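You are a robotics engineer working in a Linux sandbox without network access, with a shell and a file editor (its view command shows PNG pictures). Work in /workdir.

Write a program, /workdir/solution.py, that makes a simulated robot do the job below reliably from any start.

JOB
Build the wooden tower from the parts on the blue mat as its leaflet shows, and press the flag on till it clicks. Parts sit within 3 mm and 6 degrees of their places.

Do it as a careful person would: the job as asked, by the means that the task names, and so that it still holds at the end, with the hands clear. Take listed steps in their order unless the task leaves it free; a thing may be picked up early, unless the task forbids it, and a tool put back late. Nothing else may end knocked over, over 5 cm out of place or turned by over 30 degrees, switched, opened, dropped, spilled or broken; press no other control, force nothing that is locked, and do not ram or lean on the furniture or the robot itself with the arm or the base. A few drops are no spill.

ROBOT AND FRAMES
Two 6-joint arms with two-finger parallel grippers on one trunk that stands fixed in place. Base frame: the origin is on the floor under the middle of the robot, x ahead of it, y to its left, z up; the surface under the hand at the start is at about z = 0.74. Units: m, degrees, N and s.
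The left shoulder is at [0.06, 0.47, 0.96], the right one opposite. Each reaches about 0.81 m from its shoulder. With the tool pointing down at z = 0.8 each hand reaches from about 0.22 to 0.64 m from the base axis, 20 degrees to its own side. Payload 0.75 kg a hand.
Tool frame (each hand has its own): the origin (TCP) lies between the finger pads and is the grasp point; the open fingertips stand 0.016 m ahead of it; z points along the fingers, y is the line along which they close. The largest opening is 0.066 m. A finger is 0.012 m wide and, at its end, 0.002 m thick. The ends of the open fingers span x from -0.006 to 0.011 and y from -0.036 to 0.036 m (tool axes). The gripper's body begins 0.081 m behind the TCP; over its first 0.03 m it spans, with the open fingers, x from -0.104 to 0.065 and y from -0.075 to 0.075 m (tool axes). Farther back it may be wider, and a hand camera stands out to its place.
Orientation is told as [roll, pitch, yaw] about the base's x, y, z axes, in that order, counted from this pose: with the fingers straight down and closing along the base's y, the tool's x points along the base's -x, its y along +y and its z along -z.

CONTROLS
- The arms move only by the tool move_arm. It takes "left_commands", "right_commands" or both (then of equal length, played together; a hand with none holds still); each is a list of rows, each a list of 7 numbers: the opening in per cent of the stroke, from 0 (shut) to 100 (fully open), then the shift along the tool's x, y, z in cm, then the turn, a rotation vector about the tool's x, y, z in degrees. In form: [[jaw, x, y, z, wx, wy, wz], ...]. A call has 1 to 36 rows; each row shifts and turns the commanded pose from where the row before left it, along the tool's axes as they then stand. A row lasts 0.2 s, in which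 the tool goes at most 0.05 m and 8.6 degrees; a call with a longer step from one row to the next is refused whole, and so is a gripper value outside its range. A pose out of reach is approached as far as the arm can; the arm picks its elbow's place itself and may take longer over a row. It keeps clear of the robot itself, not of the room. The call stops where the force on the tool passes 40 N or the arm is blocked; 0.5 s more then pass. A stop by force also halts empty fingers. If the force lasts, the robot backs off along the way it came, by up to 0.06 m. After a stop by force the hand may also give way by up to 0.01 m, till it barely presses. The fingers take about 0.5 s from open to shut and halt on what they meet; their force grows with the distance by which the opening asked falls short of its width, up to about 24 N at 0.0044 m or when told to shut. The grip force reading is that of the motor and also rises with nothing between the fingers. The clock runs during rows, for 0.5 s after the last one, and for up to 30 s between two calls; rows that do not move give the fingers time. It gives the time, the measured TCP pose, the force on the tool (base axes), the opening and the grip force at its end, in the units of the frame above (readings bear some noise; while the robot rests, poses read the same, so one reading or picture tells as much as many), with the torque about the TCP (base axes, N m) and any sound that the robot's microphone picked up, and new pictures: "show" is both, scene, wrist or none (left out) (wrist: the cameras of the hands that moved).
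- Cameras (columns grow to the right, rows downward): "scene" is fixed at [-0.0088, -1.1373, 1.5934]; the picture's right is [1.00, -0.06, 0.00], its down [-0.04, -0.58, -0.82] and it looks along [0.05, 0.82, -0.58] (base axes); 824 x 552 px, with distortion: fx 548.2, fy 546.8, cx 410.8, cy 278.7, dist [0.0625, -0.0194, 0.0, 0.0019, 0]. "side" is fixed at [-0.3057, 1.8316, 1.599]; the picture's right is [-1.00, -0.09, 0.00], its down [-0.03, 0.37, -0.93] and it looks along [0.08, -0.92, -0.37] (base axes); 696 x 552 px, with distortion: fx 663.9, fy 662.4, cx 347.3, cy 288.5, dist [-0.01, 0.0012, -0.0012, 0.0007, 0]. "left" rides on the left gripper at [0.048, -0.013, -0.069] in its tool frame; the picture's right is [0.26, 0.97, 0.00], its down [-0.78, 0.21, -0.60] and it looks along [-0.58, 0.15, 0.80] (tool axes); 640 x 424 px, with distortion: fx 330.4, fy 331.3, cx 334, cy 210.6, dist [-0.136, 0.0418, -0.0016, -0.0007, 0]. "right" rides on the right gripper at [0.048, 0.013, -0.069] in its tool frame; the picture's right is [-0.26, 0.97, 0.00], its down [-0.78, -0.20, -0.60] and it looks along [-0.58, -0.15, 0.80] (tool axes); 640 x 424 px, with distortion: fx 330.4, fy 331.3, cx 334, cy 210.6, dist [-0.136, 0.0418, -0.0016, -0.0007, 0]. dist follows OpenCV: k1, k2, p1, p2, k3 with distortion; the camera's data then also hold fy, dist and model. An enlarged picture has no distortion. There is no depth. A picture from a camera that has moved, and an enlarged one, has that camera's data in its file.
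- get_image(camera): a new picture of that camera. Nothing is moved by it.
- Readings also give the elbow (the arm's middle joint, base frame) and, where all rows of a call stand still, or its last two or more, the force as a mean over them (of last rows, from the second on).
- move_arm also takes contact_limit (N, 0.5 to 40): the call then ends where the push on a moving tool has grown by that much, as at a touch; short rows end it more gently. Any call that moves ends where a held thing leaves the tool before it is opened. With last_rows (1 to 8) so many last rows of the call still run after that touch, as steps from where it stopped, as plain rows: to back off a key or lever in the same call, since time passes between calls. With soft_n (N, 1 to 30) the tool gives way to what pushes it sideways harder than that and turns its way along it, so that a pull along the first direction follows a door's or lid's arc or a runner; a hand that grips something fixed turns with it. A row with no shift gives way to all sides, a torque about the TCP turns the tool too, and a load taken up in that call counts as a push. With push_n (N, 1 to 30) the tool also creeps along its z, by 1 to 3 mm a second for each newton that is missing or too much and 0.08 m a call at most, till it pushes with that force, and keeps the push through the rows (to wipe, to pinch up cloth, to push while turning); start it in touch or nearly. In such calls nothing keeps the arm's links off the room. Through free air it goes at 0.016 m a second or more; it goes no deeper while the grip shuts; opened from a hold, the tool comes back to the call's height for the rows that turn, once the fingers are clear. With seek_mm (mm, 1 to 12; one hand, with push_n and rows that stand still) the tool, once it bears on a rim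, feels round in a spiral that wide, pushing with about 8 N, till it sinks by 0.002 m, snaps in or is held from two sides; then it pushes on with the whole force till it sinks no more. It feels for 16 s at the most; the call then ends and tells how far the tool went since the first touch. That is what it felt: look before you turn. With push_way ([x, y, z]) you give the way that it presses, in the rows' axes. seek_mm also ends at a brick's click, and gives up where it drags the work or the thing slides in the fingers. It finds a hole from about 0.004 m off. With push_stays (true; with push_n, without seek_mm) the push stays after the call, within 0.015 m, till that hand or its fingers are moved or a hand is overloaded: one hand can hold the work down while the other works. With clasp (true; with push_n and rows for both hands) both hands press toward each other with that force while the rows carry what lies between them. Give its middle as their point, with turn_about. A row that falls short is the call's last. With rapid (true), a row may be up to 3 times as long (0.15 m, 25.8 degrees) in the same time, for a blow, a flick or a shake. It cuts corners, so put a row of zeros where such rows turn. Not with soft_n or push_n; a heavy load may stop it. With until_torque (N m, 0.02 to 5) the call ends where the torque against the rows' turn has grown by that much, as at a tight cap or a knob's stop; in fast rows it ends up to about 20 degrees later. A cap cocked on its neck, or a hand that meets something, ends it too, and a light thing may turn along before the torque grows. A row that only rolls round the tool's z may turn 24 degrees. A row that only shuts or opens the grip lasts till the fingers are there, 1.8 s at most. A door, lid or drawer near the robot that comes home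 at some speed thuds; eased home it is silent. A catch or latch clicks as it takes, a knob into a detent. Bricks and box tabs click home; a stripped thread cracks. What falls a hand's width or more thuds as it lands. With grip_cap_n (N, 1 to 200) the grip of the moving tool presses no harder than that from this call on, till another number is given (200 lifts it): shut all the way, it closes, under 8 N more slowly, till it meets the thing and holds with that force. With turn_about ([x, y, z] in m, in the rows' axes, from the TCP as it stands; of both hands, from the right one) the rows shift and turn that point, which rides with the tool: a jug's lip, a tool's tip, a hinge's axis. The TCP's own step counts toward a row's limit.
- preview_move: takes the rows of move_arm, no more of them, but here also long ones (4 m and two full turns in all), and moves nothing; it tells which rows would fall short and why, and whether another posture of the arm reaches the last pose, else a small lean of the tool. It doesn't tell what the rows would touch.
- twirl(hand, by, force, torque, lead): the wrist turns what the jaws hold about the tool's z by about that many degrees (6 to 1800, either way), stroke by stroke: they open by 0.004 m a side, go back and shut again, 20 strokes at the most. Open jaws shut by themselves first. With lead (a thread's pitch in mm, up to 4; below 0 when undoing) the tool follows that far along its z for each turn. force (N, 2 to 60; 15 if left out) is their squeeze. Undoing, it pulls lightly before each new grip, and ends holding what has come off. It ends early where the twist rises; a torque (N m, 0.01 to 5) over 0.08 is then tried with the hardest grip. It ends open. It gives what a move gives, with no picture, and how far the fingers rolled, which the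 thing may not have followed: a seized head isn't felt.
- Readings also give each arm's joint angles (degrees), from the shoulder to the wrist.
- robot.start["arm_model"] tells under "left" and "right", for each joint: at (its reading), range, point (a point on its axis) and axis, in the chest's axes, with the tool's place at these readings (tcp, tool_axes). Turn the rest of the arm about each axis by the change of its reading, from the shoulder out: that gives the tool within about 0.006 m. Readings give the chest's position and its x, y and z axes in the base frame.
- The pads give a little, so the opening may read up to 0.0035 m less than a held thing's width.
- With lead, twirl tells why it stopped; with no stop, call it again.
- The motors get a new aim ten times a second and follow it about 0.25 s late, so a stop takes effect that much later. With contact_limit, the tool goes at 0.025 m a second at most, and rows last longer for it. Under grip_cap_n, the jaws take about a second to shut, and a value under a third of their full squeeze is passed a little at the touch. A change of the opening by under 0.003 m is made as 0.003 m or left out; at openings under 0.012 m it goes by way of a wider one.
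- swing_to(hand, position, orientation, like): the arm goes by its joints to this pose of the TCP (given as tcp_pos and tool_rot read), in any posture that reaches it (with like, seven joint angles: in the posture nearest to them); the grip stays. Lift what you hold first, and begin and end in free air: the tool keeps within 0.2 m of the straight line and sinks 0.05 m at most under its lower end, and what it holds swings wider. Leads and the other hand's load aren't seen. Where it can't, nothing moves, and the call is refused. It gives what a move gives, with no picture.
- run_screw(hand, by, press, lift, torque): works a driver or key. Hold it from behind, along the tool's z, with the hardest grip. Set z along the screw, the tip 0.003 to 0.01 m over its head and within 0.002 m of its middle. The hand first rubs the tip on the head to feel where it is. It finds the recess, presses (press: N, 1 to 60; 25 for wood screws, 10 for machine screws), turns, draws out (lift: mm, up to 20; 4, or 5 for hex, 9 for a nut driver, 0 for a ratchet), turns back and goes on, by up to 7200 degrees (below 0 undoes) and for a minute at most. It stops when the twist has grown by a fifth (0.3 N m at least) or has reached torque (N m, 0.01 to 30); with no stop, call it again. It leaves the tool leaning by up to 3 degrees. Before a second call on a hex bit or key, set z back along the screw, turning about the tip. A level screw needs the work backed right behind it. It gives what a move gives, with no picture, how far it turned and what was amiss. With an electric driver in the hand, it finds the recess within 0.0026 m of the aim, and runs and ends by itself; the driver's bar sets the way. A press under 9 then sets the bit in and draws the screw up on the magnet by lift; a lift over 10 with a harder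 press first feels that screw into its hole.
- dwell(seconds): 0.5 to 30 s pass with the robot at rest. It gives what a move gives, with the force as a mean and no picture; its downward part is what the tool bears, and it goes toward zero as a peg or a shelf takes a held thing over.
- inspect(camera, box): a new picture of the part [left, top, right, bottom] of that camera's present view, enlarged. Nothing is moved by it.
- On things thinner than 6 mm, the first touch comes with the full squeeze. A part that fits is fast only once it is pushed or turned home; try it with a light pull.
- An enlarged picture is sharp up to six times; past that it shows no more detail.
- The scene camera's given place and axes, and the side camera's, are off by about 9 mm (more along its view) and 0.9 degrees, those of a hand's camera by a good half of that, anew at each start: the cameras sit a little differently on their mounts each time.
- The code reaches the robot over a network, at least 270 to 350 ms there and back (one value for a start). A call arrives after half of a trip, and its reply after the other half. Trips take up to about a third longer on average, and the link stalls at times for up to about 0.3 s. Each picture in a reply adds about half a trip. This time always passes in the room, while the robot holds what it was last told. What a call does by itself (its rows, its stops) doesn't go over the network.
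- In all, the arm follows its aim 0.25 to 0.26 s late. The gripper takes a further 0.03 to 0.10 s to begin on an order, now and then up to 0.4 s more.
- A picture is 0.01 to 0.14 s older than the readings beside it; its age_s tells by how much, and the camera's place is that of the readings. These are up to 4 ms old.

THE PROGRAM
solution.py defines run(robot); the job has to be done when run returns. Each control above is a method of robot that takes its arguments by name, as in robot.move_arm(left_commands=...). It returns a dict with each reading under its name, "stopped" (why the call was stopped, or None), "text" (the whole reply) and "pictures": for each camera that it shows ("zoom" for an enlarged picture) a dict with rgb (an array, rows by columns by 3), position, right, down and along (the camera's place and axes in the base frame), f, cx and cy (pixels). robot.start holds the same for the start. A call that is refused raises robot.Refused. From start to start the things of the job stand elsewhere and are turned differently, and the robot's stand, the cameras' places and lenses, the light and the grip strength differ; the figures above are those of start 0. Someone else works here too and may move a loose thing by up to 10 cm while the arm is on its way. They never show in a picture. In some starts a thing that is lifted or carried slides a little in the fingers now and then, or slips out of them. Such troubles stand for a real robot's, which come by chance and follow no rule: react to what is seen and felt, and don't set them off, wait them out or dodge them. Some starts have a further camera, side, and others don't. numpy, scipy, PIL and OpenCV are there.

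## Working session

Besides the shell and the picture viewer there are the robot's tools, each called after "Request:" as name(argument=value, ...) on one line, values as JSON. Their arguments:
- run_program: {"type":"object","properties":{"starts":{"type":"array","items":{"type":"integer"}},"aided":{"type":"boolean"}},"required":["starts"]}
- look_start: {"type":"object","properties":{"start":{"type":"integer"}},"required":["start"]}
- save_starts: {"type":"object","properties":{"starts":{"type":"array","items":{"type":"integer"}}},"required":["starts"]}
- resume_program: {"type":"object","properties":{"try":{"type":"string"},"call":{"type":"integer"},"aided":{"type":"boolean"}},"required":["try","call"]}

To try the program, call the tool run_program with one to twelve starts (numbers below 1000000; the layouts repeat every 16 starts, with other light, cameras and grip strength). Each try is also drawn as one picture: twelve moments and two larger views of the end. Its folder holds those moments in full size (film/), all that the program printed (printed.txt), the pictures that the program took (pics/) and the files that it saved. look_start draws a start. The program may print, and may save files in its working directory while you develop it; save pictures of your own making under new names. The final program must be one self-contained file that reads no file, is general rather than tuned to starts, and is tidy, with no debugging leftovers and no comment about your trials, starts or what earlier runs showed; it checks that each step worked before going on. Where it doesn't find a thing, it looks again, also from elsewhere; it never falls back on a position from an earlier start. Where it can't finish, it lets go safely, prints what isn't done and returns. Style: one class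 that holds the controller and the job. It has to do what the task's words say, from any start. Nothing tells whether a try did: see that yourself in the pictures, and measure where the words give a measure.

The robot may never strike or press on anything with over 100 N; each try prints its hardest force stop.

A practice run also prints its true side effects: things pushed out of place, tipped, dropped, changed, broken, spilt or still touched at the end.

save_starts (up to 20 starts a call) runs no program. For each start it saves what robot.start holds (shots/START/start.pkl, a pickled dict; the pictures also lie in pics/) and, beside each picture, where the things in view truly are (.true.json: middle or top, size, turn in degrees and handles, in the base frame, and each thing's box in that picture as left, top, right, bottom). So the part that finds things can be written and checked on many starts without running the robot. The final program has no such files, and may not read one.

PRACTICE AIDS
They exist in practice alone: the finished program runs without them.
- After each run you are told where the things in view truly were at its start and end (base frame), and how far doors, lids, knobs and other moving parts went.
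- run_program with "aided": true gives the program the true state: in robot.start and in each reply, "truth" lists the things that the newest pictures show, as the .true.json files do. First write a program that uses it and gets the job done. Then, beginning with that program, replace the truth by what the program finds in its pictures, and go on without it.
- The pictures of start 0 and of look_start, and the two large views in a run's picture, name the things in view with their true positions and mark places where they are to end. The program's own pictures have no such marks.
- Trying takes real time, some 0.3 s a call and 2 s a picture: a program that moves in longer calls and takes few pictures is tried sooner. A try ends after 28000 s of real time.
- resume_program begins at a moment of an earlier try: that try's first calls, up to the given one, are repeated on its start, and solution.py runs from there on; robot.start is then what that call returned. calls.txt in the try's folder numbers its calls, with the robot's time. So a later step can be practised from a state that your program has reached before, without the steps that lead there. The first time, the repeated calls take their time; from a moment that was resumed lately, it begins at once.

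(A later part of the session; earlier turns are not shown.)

```bash
cd /workdir; cat src/a_base.py src/b_shapes.py src/c_vision.py
```

```text
"""Builds the wooden tower on the blue mat, guided by the two hand cameras.

Lengths are in millimetres and angles in radians, except in the calls to the robot.
A pose is a 4 x 4 matrix. A part's own origin lies in the middle of its foot.
"""
import itertools
from types import SimpleNamespace as Record

import cv2
import numpy as np
from scipy.optimize import least_squares, lsq_linear
from scipy.spatial import ConvexHull
from scipy.spatial.transform import Rotation

DEG = np.pi / 180
X, Y, Z = np.eye(3)
HANDS = ("left", "right")

# ---------------------------------------------------------------- poses


def unit(v):
    return v / (np.linalg.norm(v, axis=-1, keepdims=True) + 1e-12)


def pose(position=(0, 0, 0), turn=(0, 0, 0)):
    """Poses from positions and rotation vectors."""
    position, turn = np.asarray(position, float), np.asarray(turn, float)
    out = np.zeros(np.broadcast_shapes(position.shape, turn.shape)[:-1] + (4, 4))
    turned = Rotation.from_rotvec(turn.reshape(-1, 3)).as_matrix()
    out[..., :3, :3] = turned.reshape(turn.shape + (3,))
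    out[..., :3, 3] = position
    out[..., 3, 3] = 1
    return out


def spin(axis, angle):
    return pose(turn=np.multiply.outer(angle, axis))


def inv(t):
    return np.linalg.inv(t)


def apply(t, points):
    return points @ np.swapaxes(t[..., :3, :3], -1, -2) + t[..., None, :3, 3]


def rotvec(t):
    turned = t[..., :3, :3]
    return Rotation.from_matrix(turned.reshape(-1, 3, 3)).as_rotvec().reshape(turned.shape[:-1])


def offset(start, end, point=(0, 0, 0)):
    """Shift of a body's point and the body's turn between two poses, in the outer axes."""
    return np.concatenate([((end - start) @ np.r_[point, 1])[..., :3], rotvec(end @ inv(start))], -1)


def nudge(t, step, point=(0, 0, 0)):
    """The pose that lies by the given offset from t."""
    step, centre = np.asarray(step, float), (t @ np.r_[point, 1])[..., :3]
    return pose(centre + step[..., :3], step[..., 3:]) @ pose(-centre) @ t


def heading(t):
    return np.arctan2(t[..., 1, 0] - t[..., 0, 1], t[..., 0, 0] + t[..., 1, 1])


def grid(*axes):
    return np.stack(np.meshgrid(*axes, indexing="ij"), -1).reshape(-1, len(axes)).astype(float)


# ---------------------------------------------------------------- arm geometry

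SHOULDER = {"left": np.array([60, 470, 960.0]), "right": np.array([60, -470, 960.0])}
JOINT_SIGN = {"left": np.array([-1, 1, 1, -1, 1, -1]), "right": np.ones(6)}
UPPER_ARM, FOREARM, HAND_LENGTH = np.array([60, 0, 300.0]), 300.0, 200.0
FULL_OPENING = 66.1
JOINT_LOW = np.array([-120, -70, 27, -125, 14, -170]) * DEG
JOINT_HIGH = np.array([120, 70, 160, 125, 121, 170]) * DEG
POINTING_DOWN = spin(Y, np.pi)


def arm_poses(hand, q):
    """Poses of the elbow, the wrist and the tool at the joint angles q."""
    q = np.moveaxis(q, -1, 0)
    elbow = pose(SHOULDER[hand]) @ spin(Z, q[0]) @ spin(Y, q[1]) @ pose(UPPER_ARM)
    wrist = elbow @ spin(Y, q[2] - np.pi / 2) @ pose(FOREARM * X) @ spin(X, q[3])
    return elbow, wrist, wrist @ spin(Y, q[4]) @ spin(X, q[5]) @ pose(HAND_LENGTH * X, np.pi / 2 * Y)


def forward(hand, q):
    return arm_poses(hand, q)[2]


def jacobian(hand, q):
    return offset(forward(hand, q), forward(hand, q + 1e-6 * np.eye(6))).T / 1e-6


def backward(hand, tool):
    """Joint angles for tool poses, with the elbow up; the arm stretches toward what is too far."""
    x, y, z = np.moveaxis(tool[..., :3, 3] - HAND_LENGTH * tool[..., :3, 2] - SHOULDER[hand], -1, 0)
    upper, crank = np.linalg.norm(UPPER_ARM), np.arctan2(UPPER_ARM[0], UPPER_ARM[2])
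    bend = np.arccos(np.clip((x * x + y * y + z * z - upper ** 2 - FOREARM ** 2) / (2 * upper * FOREARM), -1, 1))
    waist, elbow = np.arctan2(y, x), bend + crank
    lift = np.arctan2(np.hypot(x, y), z) - np.arctan2(FOREARM * np.sin(bend), upper + FOREARM * np.cos(bend)) - crank
    m = spin(Y, np.pi / 2 - lift - elbow) @ spin(Z, -waist) @ tool @ spin(Y, -np.pi / 2)
    return np.stack([waist, lift, elbow, np.arctan2(m[..., 1, 0], -m[..., 2, 0]),
                     np.arccos(np.clip(m[..., 0, 0], -1, 1)), np.arctan2(m[..., 0, 1], m[..., 0, 2])], -1)


def joint_room(q):
    """How far the joints are from the ends of their working ranges, and the hand's camera from the forearm."""
    folded = JOINT_HIGH[4] - q[..., 4] + 25 * DEG * np.cos(q[..., 5])
    return np.minimum(np.minimum(q - JOINT_LOW, JOINT_HIGH - q).min(-1), folded)


def read_tool(reading, hand):
    turn = Rotation.from_euler("xyz", reading[hand + "_tool_rot"], degrees=True).as_rotvec()
    return pose(np.array(reading[hand + "_tcp_pos"]) * 1000, turn) @ POINTING_DOWN


def read_joints(reading, hand):
    """The joint readings, refined by the tool's position, which is read more finely."""
    q = np.delete(reading[hand + "_joint angles"], 2) * DEG * JOINT_SIGN[hand]
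    weight = np.array([10, 10, 10, 1200, 1200, 1200.0])
    slope = jacobian(hand, q) * weight[:, None]
    miss = offset(forward(hand, q), read_tool(reading, hand)) * weight
    return q + np.linalg.solve(slope.T @ slope + 1e6 * np.eye(6), slope.T @ miss)


# ---------------------------------------------------------------- shapes
#
# A piece is a pair of lists: convex solids, each given by its corners, and edges,
# each given by its two ends, the normals of the faces on either side, and its kind.

CREASE, PRINTED, OUTLINE = range(3)


def square(width, z, x=0, y=0, depth=None):
    half = np.array([width, depth or width]) / 2
    return np.c_[np.array([[-1, -1], [1, -1], [1, 1], [-1, 1]]) * half + [x, y], np.full(4, z)]


def circle(diameter, z, sides=24):
    angle = np.arange(sides) * 2 * np.pi / sides
    return np.c_[diameter / 2 * np.cos(angle), diameter / 2 * np.sin(angle), np.full(sides, z)]


def loft(*rings, hole=False, stands=False, smooth=()):
    """The solid, or the hole, that a stack of rings spans."""
    solids, edges, faces = [], [], [np.tile(Z if stands or hole else -Z, (len(rings[0]), 1))]
    for low, high in zip(rings, rings[1:]):
        normal = unit(np.cross(np.roll(low + high, -1, 0) - low - high, high - low)) * (-1 if hole else 1)
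        faces.append(normal)
        solids += [] if hole else [np.r_[low, high]]
        edges += zip(low, high, normal, np.roll(normal, 1, 0), itertools.repeat(OUTLINE if len(low) > 4 else CREASE))
    faces.append(np.tile(Z, (len(rings[0]), 1)))
    for k, ring in enumerate(rings):
        kind = OUTLINE if k in smooth else CREASE
        edges += zip(ring, np.roll(ring, -1, 0), faces[k], faces[k + 1], itertools.repeat(kind))
    return solids, edges


def plate(width, bottom, top, holes=()):
    """A square plate with holes, each given as x, y, width and depth."""
    solids, edges = [], loft(square(width, bottom), square(width, top), stands=bottom > 0)[1]
    for x, y, w, d in holes:
        edges += loft(square(w, bottom, x, y, d), square(w, top, x, y, d), hole=True)[1]
    cuts = np.unique([-width / 2, width / 2] + [x + side * w / 2 for x, _, w, _ in holes for side in (-1, 1)])
    for x0, x1 in zip(cuts, cuts[1:]):
        gaps = [y + side * d / 2 for x, y, w, d in holes for side in (-1, 1) if abs(x0 + x1 - 2 * x) < w]
        ends = sorted(gaps + [-width / 2, width / 2])
        solids += [grid((x0, x1), span, (bottom, top)) for span in zip(ends[::2], ends[1::2])]
    return solids, edges


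def corner_holes(distance, width):
    return [(x, y, width, width) for x, y in grid((-distance, distance), (-distance, distance))]


def peg(width, z, height, bevel, at=0):
    return loft(square(width, z, at, at), square(width, z + height - bevel, at, at),
                square(width - 2 * bevel, z + height, at, at), stands=True)


def socket(width):
    """The rim of a square hole in the underside."""
    rim = square(width, 0)
    return [], [(a, b, -Z, -Z, CREASE) for a, b in zip(rim, np.roll(rim, 1, 0))]


def truss(foot, foot_height, top, height, rows, lean=0, bevel=0):
    """A leg or a shaft: an upright foot under a tapering body with a printed lattice."""
    low, high = square(foot, foot_height), square(top, height, lean, lean)
    sole = [square(foot - 2 * bevel, 0)] if bevel else []
    solids, edges = loft(*sole, square(foot, bevel), low, high)
    levels = np.linspace(0.011, 0.985, rows + 1)[:, None]
    for k in range(4):
        normal = unit(np.cross(low[k] - low[k - 1], high[k] - low[k]))
        a, b = (low[i] + levels * (high[i] - low[i]) for i in (k - 1, k))
        a, b = a + 0.052 * (b - a), b + 0.052 * (a - b)
        lines = [*zip(a[:-1], b[1:]), *zip(b[:-1], a[1:]), *zip(a[1:-1], b[1:-1])]
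        edges += [(p, q, normal, normal, PRINTED) for p, q in lines]
    return solids, edges


def arch(outer, inner, spring, outer_rise, inner_rise, thickness):
    angle, side = np.linspace(0, np.pi, 11), thickness / 2 * Y
    curves = [np.r_[[r * X], np.c_[r * np.cos(angle), 0 * angle, spring + rise * np.sin(angle)], [-r * X]]
              for r, rise in ((outer, outer_rise), (inner, inner_rise))]
    edges = [(curves[0][k] + s, curves[1][k] + s, -Z, unit(s), CREASE) for k in (0, -1) for s in (side, -side)]
    for curve, sign in zip(curves, (1, -1)):
        normal = np.r_[[-Z], sign * unit(np.cross(Y, np.diff(curve, axis=0))), [-Z]]
        for k, point in enumerate(curve):
            edges.append((point - side, point + side, normal[k], normal[k + 1], OUTLINE if point[2] else CREASE))
            edges += [(curve[k - 1] + s, point + s, normal[k], unit(s), CREASE) for s in (side, -side) if k]
    blocks = [np.r_[curves[0][k:k + 2], curves[1][k:k + 2]] for k in range(len(angle) + 1)]
    return [np.r_[block + side, block - side] for block in blocks], edges


def cloth(near, far, bottom, top):
    """The flag's three upright stripes."""
    lines = [([x, 0, bottom], [x, 0, top]) for x in np.linspace(near, far, 4)[1:]]
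    lines += [([near, 0, z], [far, 0, z]) for z in (bottom, top)]
    return [grid((near, far), (-0.3, 0.3), (bottom, top))], [
        (p + 0.3 * n, q + 0.3 * n, n, n, CREASE) for p, q in lines for n in (Y, -Y)]


def finger(side):
    """One finger of the shut gripper, in the tool's axes. Only the edges near its tip are matched."""
    def section(z, x0, x1, y0, y1):
        return square(x1 - x0, z, (x0 + x1) / 2, side * (y0 + y1) / 2, y1 - y0)

    tip, middle = section(15.8, -1.4, 8.4, 0, 1.74), section(-18.2, -13.6, 14.9, 3.6, 17.5)
    knee, root = section(-52, -28, 29, 5, 26), section(-72, -24, 22, 5, 26)
    solids, edges = loft(middle, tip)
    return solids + [np.r_[middle, knee], np.r_[knee, root]], edges[:4] + edges[8:]


def make_shape(*pieces, spacing=2.0, symmetry=4):
    """Samples the edges of the pieces and keeps the bounding planes of their solids."""
    solids = [solid for piece in pieces for solid in piece[0]]
    start, end, first, second, kind = map(np.array, zip(*(edge for piece in pieces for edge in piece[1])))
    counts = np.maximum(1, np.round(np.linalg.norm(end - start, axis=1) / spacing)).astype(int)
    edge = np.repeat(np.arange(len(counts)), counts)
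    share = np.concatenate([(np.arange(count) + 0.5) / count for count in counts])[:, None]
    planes = [np.unique(ConvexHull(solid).equations.round(5), axis=0) for solid in solids]
    corners = np.concatenate(solids)
    centre = (corners.min(0) + corners.max(0)) / 2
    return Record(points=start[edge] + share * (end - start)[edge], along=unit(end - start)[edge],
                  normals=np.array([first[edge], second[edge]]), kind=kind[edge], solids=solids,
                  planes=np.array([np.resize(p, (max(map(len, planes)), 4)) for p in planes]),
                  corners=corners, centre=centre, radius=np.linalg.norm(corners - centre, axis=1).max(),
                  alike=spin(Z, np.arange(symmetry) * 2 * np.pi / symmetry))


def grounded(shape, at):
    """A pose that is turned like the given one, with the centre over the origin and the lowest corner level with it."""
    return pose(-np.r_[centre_of(shape, at)[:2], apply(at, shape.corners)[:, 2].min()]) @ at


def resting_poses(shape):
    """The ways a shape can rest firmly, upright first."""
    mass = np.average([s.mean(0) for s in shape.solids], 0, [ConvexHull(s).volume for s in shape.solids])
    faces, downs = ConvexHull(shape.corners).equations, [-Z]
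    for face in faces[np.argsort(-faces @ np.r_[mass, 1])]:
        feet = mass - (face @ np.r_[mass, 1]) * (face[:3] + 0.05 * np.cross(face[:3], [X, Y, Z, -X, -Y, -Z]))
        known = (shape.alike[:, :3, :3] @ face[:3] @ np.transpose(downs)).max() > 0.6
        if not known and (feet @ faces[:, :3].T + faces[:, 3]).max() < 0.01:
            downs.append(face[:3])
    return [grounded(shape, pose(turn=Rotation.align_vectors([-Z], [down])[0].as_rotvec())) for down in downs]


def tipped(shape, rests, degrees, ways):
    """Resting poses that are tipped by each of the angles, in so many ways all round."""
    axes = spin(Z, np.arange(ways) * 2 * np.pi / ways)[:, :3, 0]
    return [grounded(shape, spin(axis, angle * DEG) @ rest) for rest in rests for angle in degrees for axis in axes]


def within(shape, points, margin):
    """Which of the points, given in the shape's axes, lie in it or within the margin of it."""
    return np.any([(points @ planes[:, :3].T + planes[:, 3]).max(-1) < margin for planes in shape.planes], 0)


def centre_of(shape, at):
    return (at @ np.r_[shape.centre, 1])[..., :3]


def span_of(shape, at):
    """The radius of a body as seen from above."""
    return np.linalg.norm((apply(at, shape.corners) - centre_of(shape, at))[:, :2], axis=1).max()


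BASE_SLOTS = [(60, 0, 12.8, 54.8), (-60, 0, 12.8, 54.8), (0, 60, 54.8, 12.8), (0, -60, 54.8, 12.8)]
DECK_WELL = [(0, 0, 26.15, 26.15)]
SHAPES = {
    "base": make_shape(loft(square(147, 0), square(149.9, 1.5), square(149.9, 8.2)),
                       plate(149.9, 8.2, 14.1, corner_holes(49, 32.8) + BASE_SLOTS), spacing=4),
    "large leg": make_shape(truss(32.05, 15.4, 22.3, 60, 3, 14.85, 1.2), peg(8.1, 60, 6.1, 1.85, 14.85), symmetry=1),
    "arch": make_shape(arch(26.95, 17.2, 16.1, 27, 19.3, 11.87), symmetry=2),
    "large deck": make_shape(plate(100.1, 0, 6.9, corner_holes(34.1, 9.4) + DECK_WELL),
                             plate(96.2, 6.9, 11.9, corner_holes(27.05, 20.85) + DECK_WELL), spacing=3),
    "small leg": make_shape(truss(19.9, 13.3, 14.1, 46.1, 3, 8.9, 1.2), peg(7.07, 46.1, 6.1, 1.8, 8.9), symmetry=1),
    "small deck": make_shape(plate(58.2, 0, 6.9, corner_holes(18.1, 8.4)), plate(54.2, 6.9, 11.8, [(0, 0, 35, 35)])),
    "wide shaft": make_shape(truss(34, 12.8, 26.17, 42, 2, 0, 1.2), peg(12.08, 42, 8.1, 1.4)),
    "middle shaft": make_shape(truss(26.1, 9, 20.2, 38.1, 3), peg(9.1, 38.1, 8.1, 1.4), socket(12.8)),
    "narrow shaft": make_shape(truss(19.85, 9, 16.1, 34.2, 3), peg(7.07, 34.2, 8, 1.4), socket(10.2)),
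    "cabin": make_shape(loft(square(25.85, 0), square(25.85, 11.9)), peg(7.1, 11.9, 7.2, 1.2), socket(8.2), spacing=1.5),
    "dome": make_shape(loft(circle(19.1, 0), circle(19.1, 9.9), circle(17.2, 13.8), circle(12.1, 17), smooth=(1, 2)),
                       loft(circle(5.1, 17, 12), circle(5.1, 21.9, 12), circle(3.3, 23, 12), stands=True),
                       socket(7.4), spacing=1.2),
    "flag": make_shape(loft(circle(14, 0), circle(14, 10.3), circle(2.1, 13.4), smooth=(2,)), cloth(1.2, 19.4, 23.4, 35.8),
                       loft(circle(2.05, 13.3, 12), circle(2.05, 36.4, 12), smooth=(0, 1)), spacing=1.2, symmetry=1),
}
RESTS = {name: resting_poses(shape) for name, shape in SHAPES.items()}
FINGERS = {side: make_shape(finger(side), spacing=1) for side in (-1, 1)}


def fingers_at(tool, opening):
    return [(FINGERS[side], tool @ pose(side * opening / 2 * Y)) for side in (-1, 1)]


# ---------------------------------------------------------------- matching shapes to pictures
#
# A body is a pair of a shape and its pose. A spread holds the standard deviations
# of a pose: three of the shape's centre and three of its turn, in the base's axes.


def make_view(picture, camera, cover=()):
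    """A picture without distortion, the camera's pose, and the bodies that hide things in it."""
    rgb, focal, middle = picture["rgb"], picture["f"], np.array([picture["cx"], picture["cy"]])
    if "dist" in picture:
        lens, ideal = (np.array([[focal, 0, middle[0]], [0, fy, middle[1]], [0, 0, 1]]) for fy in (picture["fy"], focal))
        maps = cv2.initUndistortRectifyMap(lens, np.array(picture["dist"]), None, ideal, rgb.shape[1::-1], cv2.CV_32FC1)
        rgb = cv2.remap(rgb, *maps, cv2.INTER_CUBIC)
    return Record(rgb=rgb.astype("f4"), focal=focal, middle=middle, size=np.array(rgb.shape[1::-1]),
                  camera=camera, eye=camera[:3, 3], cover=list(cover), filtered={})


def moved(view, by):
    """The same picture, with the camera and the cover moved by a pose."""
    camera = by @ view.camera
    return Record(**{**vars(view), "camera": camera, "eye": camera[:3, 3], "cover": [(s, by @ t) for s, t in view.cover]})


def project(view, points):
    """Pixels of points, and the points in the camera's axes."""
    local = (points - view.eye) @ view.camera[:3, :3]
    return local[..., :2] / np.maximum(local[..., 2:], 1) * view.focal + view.middle, local


def in_picture(view, pixels, margin=4):
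    return ((pixels > margin) & (pixels < view.size - 1 - margin)).all(-1)


def pixels_per_mm(view, point):
    return view.focal / max(project(view, point)[1][2], 20)


def silhouette(view, bodies):
    mask = np.zeros(view.rgb.shape[:2], np.uint8)
    for shape, at in bodies:
        for solid in shape.solids:
            pixels = project(view, apply(at, solid))[0].clip(-9000, 9000)
            cv2.fillConvexPoly(mask, cv2.convexHull(pixels.round().astype(np.int32)), 1)
    return mask


def hidden(points, eye, bodies):
    """Which of the points the bodies hide from the eye."""
    out = np.zeros(len(points), bool)
    for shape, at in bodies:
        back = inv(at)
        start = apply(back, points)
        ray = unit(apply(back, eye[None]) - start)
        near = np.flatnonzero(~out & (np.linalg.norm(np.cross(shape.centre - start, ray), axis=1) < shape.radius))
        normals = np.swapaxes(shape.planes[..., :3], 1, 2)
        height = (start[near] + 0.5 * ray[near]) @ normals + shape.planes[:, None, :, 3] + 0.02
        rate = ray[near] @ normals + 1e-9
        reach = -height / rate
        out[near] = (np.where(rate < 0, reach, 0).max(2).clip(0) < np.where(rate > 0, reach, 1e4).min(2)).any(0)
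    return out


def facing(shape, at, eye):
    """Indices of the edge points that would show if nothing stood before them."""
    first, second = (shape.normals * unit(apply(inv(at), eye[None]) - shape.points)).sum(2)
    return np.flatnonzero(np.select([shape.kind == PRINTED, shape.kind == OUTLINE],
                                    [first > 0.22, first * second < 0], np.maximum(first, second) > 0.02))


def edge_points(view, bodies, cover=None):
    """The edge points of the bodies in the picture; with a cover, only those that nothing hides."""
    points, along, kind = [], [], []
    for shape, at in bodies:
        index = facing(shape, at, view.eye)
        points.append(apply(at, shape.points[index]))
        along.append(shape.along[index] @ at[:3, :3].T)
        kind.append(shape.kind[index])
    points, along, kind = map(np.concatenate, (points, along, kind))
    if cover is not None:
        keep = in_picture(view, project(view, points)[0])
        keep[keep] = ~hidden(points[keep], view.eye, bodies + cover)
        points, along, kind = points[keep], along[keep], kind[keep]
    pixels, local = project(view, points)
    run = (project(view, points + 0.01 * along)[0] - pixels) / 0.01
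    normal, scale = unit(run[:, ::-1] * [1, -1]), view.focal / np.maximum(local[:, 2:], 1)
    slope = (np.c_[normal, -(normal * (pixels - view.middle)).sum(1) / view.focal] * scale) @ view.camera[:3, :3].T
    return Record(points=points, pixels=pixels, normal=normal, slope=slope, printed=kind == PRINTED,
                  weight=np.minimum(1, np.linalg.norm(run, axis=1) / scale[:, 0]))


def derivatives(view, blur):
    """The colours' two slopes and the brightness's three curvatures, relative to the light nearby."""
    if blur not in view.filtered:
        smooth = cv2.GaussianBlur(view.rgb, (0, 0), blur)
        light = cv2.blur(smooth, (int(4 * blur) * 2 + 1,) * 2) + 25
        grey = smooth[..., :2].mean(2)
        bends = np.dstack([cv2.Sobel(grey, -1, *order, scale=blur ** 2 / 4) for order in ((2, 0), (1, 1), (0, 2))])
        view.filtered[blur] = [cv2.Sobel(smooth, -1, *order, scale=blur / 8) / light for order in ((1, 0), (0, 1))]
        view.filtered[blur].append(bends / light[..., :2].mean(2, keepdims=True))
    return view.filtered[blur]


def edge_offers(view, edges, reach):
    """For each edge point, the offsets and strengths of the best like-running edges of the picture near it."""
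    blur = 1.2 if reach < 12 else 2.4
    steps = np.arange(-int(2 * reach / blur) - 1, int(2 * reach / blur) + 2) * blur / 2
    normal = edges.normal[:, None, None]
    taps = (edges.pixels[:, None, None] + steps[:, None, None] * normal
            + np.array([[-2], [0], [2]]) * blur * normal[..., ::-1] * [1, -1])
    gx, gy, bend = (cv2.remap(layer, taps.astype("f4").reshape(len(taps), -1, 2), None, cv2.INTER_LINEAR)
                    .reshape(len(taps), -1, 3, 3).mean(2) for layer in derivatives(view, blur))
    a, b = edges.normal.T[..., None]
    xx, xy, yy = np.moveaxis(bend, 2, 0)
    printed = edges.printed[:, None]
    across = np.where(printed, xx * a * a + 2 * xy * a * b + yy * b * b,
                      np.linalg.norm(gx * a[..., None] + gy * b[..., None], axis=2))
    astray = np.where(printed, abs(xx * b * b - 2 * xy * a * b + yy * a * a) + abs((yy - xx) * a * b + xy * (a * a - b * b)),
                      np.linalg.norm(gy * a[..., None] - gx * b[..., None], axis=2))
    before, here, after = across[:, :-2], across[:, 1:-1], across[:, 2:]
    peak = (here > before) & (here >= after)
    offsets = steps[1:-1] + peak * blur / 4 * (before - after) / np.minimum(before + after - 2 * here, -1e-9)
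    strength = np.maximum(across - 1.5 * astray, 0)[:, 1:-1] * peak
    strength = strength ** 2 / (strength ** 2 + 0.02 ** 2) * np.sqrt(strength / (strength.max(1, keepdims=True) + 1e-9))
    best = np.argsort(-strength, 1)[:, :4]
    return np.take_along_axis(offsets, best, 1), np.take_along_axis(strength, best, 1)


def agree(offsets, strength, expected, width):
    """The offset that each edge point most likely has, and the belief that it has been found at all."""
    belief = strength * np.exp(-0.5 * ((offsets - expected[:, None]) / width) ** 2)
    total = belief.sum(1)
    return (belief * offsets).sum(1) / (total + 1e-9), total / (total + 0.15)


def fit(view, shape, guess, spread, widths=(3, 2, 1.4, 1, 1), start=None, cover=(), attached=()):
    """Lays a shape's edges, and those of the bodies attached to it, onto the picture's.

    The result holds the pose, the share of the visible edges that were found (score),
    the share of its near side that is visible (seen) and the weight of the evidence (information).
    """
    at, prior = guess if start is None else start, np.diag(np.asarray(spread, float) ** -2)
    for width in widths:
        bodies = [(shape, at)] + [(s, at @ t) for s, t in attached]
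        edges = edge_points(view, bodies, view.cover + list(cover))
        if len(edges.points) < 8:
            return Record(pose=at, score=0.0, seen=0, information=0 * prior)
        offers = edge_offers(view, edges, 3 * width)
        slope = np.c_[edges.slope, np.cross(edges.points - centre_of(shape, at), edges.slope)]
        pull, step = prior @ offset(at, guess, shape.centre), np.zeros(6)
        for _ in range(5):
            offsets, belief = agree(*offers, slope @ step, width)
            weighted = slope.T * belief * edges.weight * 0.4 / width ** 2
            step = np.linalg.solve(weighted @ slope + prior, weighted @ offsets + pull)
        at = nudge(at, step, shape.centre)
    score = np.average(agree(*offers, slope @ step, 1.0)[1], weights=edges.weight)
    showing = ~hidden(edge_points(view, bodies).points, view.eye, bodies)
    return Record(pose=at, score=score, seen=len(slope) / showing.sum(), information=weighted @ slope)


def edge_likeness(view, slack):
    """For eight directions, how much each pixel looks like lying within slack of such an edge."""
    if ("likeness", slack) not in view.filtered:
        gx, gy, _ = derivatives(view, 1.2)
        covered = cv2.dilate(silhouette(view, view.cover), np.ones((9, 9))) > 0
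        layers = []
        for a, b in zip(np.cos(np.arange(8) * np.pi / 8).tolist(), np.sin(np.arange(8) * np.pi / 8).tolist()):
            edge = (np.linalg.norm(gx * a + gy * b, axis=2) - 2 * np.linalg.norm(gy * a - gx * b, axis=2)).clip(0) ** 2
            edge = cv2.dilate(edge / (edge + 0.03 ** 2), cv2.getStructuringElement(cv2.MORPH_ELLIPSE, (slack | 1,) * 2))
            layers.append(np.where(covered, 0.2, cv2.GaussianBlur(edge, (0, 0), slack / 2.5)))
        view.filtered["likeness", slack] = np.pad(layers, ((0, 0), (1, 1), (1, 1)), constant_values=0.2)
    return view.filtered["likeness", slack]


def rate(view, bodies, shifts, slack, cover=None):
    """A quick score of the bodies for each of many small shifts."""
    edges = edge_points(view, bodies, cover)
    if not len(edges.points):
        return np.zeros(len(shifts))
    some = np.linspace(0, len(edges.points) - 1, min(90, len(edges.points))).astype(int)
    layers = edge_likeness(view, slack)
    layer = np.round(np.arctan2(*edges.normal[some].T[::-1]) * 8 / np.pi).astype(int) % 8
    x, y, z = (project(view, edges.points[some])[1].T[:, None].astype("f4")
               + (shifts @ view.camera[:3, :3]).T[..., None].astype("f4"))
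    column, row = ((v / z * float(view.focal) + float(mid + 1.5)).astype(np.int32).clip(0, size + 1)
                   for v, mid, size in zip((x, y), view.middle, view.size))
    return layers[layer, row, column].mean(1)


def search(view, shape, guess, spread, cover=(), attached=(), tries=3):
    """Like fit, for a guess that may be too far off for the nearest edges to be the right ones."""
    scale = pixels_per_mm(view, centre_of(shape, guess))
    pitch = np.clip(max(spread[:3]) / 3, 3 / scale, 10 / scale)

    def around(deviations, step):
        steps = grid(*(np.arange(-n, n + 1) for n in (2.5 * np.array(deviations) / step).astype(int))) * step
        steps = steps[np.linalg.norm(steps / deviations, axis=1) < 2.8]
        return steps, 0.005 * ((steps / deviations) ** 2).sum(1)

    (shifts, shift_cost), found = around(spread[:3], pitch), []
    for turn, turn_cost in zip(*around(spread[3:], max(2 * pitch / shape.radius, max(spread[3:]) / 4))):
        at = nudge(guess, np.r_[0, 0, 0, turn], shape.centre)
        scores = rate(view, [(shape, at)] + [(s, at @ t) for s, t in attached], shifts,
                      int(np.ceil(pitch * scale / 2) * 2 - 1), list(cover) or None) - shift_cost - turn_cost
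        found += [(scores[k], pose(shifts[k]) @ at) for k in np.argsort(-scores)[:tries]]
    starts = [guess] + [at for _, at in sorted(found, key=lambda entry: -entry[0])[:tries]]
    widths = np.geomspace(max(2.0, 0.5 * pitch * scale), 1, 5)
    return max((fit(view, shape, guess, spread, widths, at, cover, attached) for at in starts), key=lambda f: f.score)


def refit(view, shape, guess, usual, disturbed, cover):
    """Like search within the usual spread, unless a pose within the wider one matches clearly better."""
    near, far = (search(view, shape, guess, spread, cover) for spread in (usual, disturbed))
    return far if far.score > near.score + 0.055 else near


def wooden(view, shape, at):
    """Whether a fair share of a body has the colour of wood, or of brass."""
    red, green, blue = view.rgb[silhouette(view, [(shape, at)]) > 0].T
    return np.mean((red > 1.08 * green) & (green > 1.08 * blue)) > 0.25


def overlap(one, other):
    """Whether two parts share too much room for both to be there."""
    return any(within(a.shape, apply(inv(a.pose) @ b.pose, b.shape.points), 0.8).mean() > 0.15
               for a, b in ((one, other), (other, one)))


def candidates(view, shape, rests, middle, reach, level, count):
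    """The likeliest poses of a shape that rests within reach of the middle; level gives the height below it."""
    scale = pixels_per_mm(view, middle)
    pitch = max(3.6 / scale, shape.radius / 20, 1.5)
    spots = grid(*[np.arange(-reach, reach, pitch)] * 2, [0]) + middle
    spots[:, 2] = level(spots)
    spots = spots[in_picture(view, project(view, spots + shape.centre[2] * Z)[0], 12)]
    span = span_of(shape, np.eye(4))
    turns = [spin(Z, yaw) @ rest for rest in rests for yaw in (
        np.arange(0, 2 * np.pi / len(shape.alike), 2 * pitch / span) if rest[2, 2] > 0.99 else
        np.arange(0, 2 * np.pi, 2 * pitch / shape.radius))]
    tiles = np.round((spots - middle) / 150) @ [100, 1, 0]
    best, which, found = np.zeros(len(spots)), np.zeros(len(spots), int), []
    for inside in (tiles == tile for tile in np.unique(tiles)):
        centre = spots[inside].mean(0)
        scores = [rate(view, [(shape, pose(centre) @ turn)], spots[inside] - centre, int(pitch * scale) | 1) for turn in turns]
        best[inside], which[inside] = np.max(scores, 0), np.argmax(scores, 0)
    while len(found) < count and best.any():
        k = best.argmax()
        found.append(pose(spots[k]) @ turns[which[k]])
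        best[np.linalg.norm(spots - spots[k], axis=1) < 0.5 * span] = 0
    return found
```

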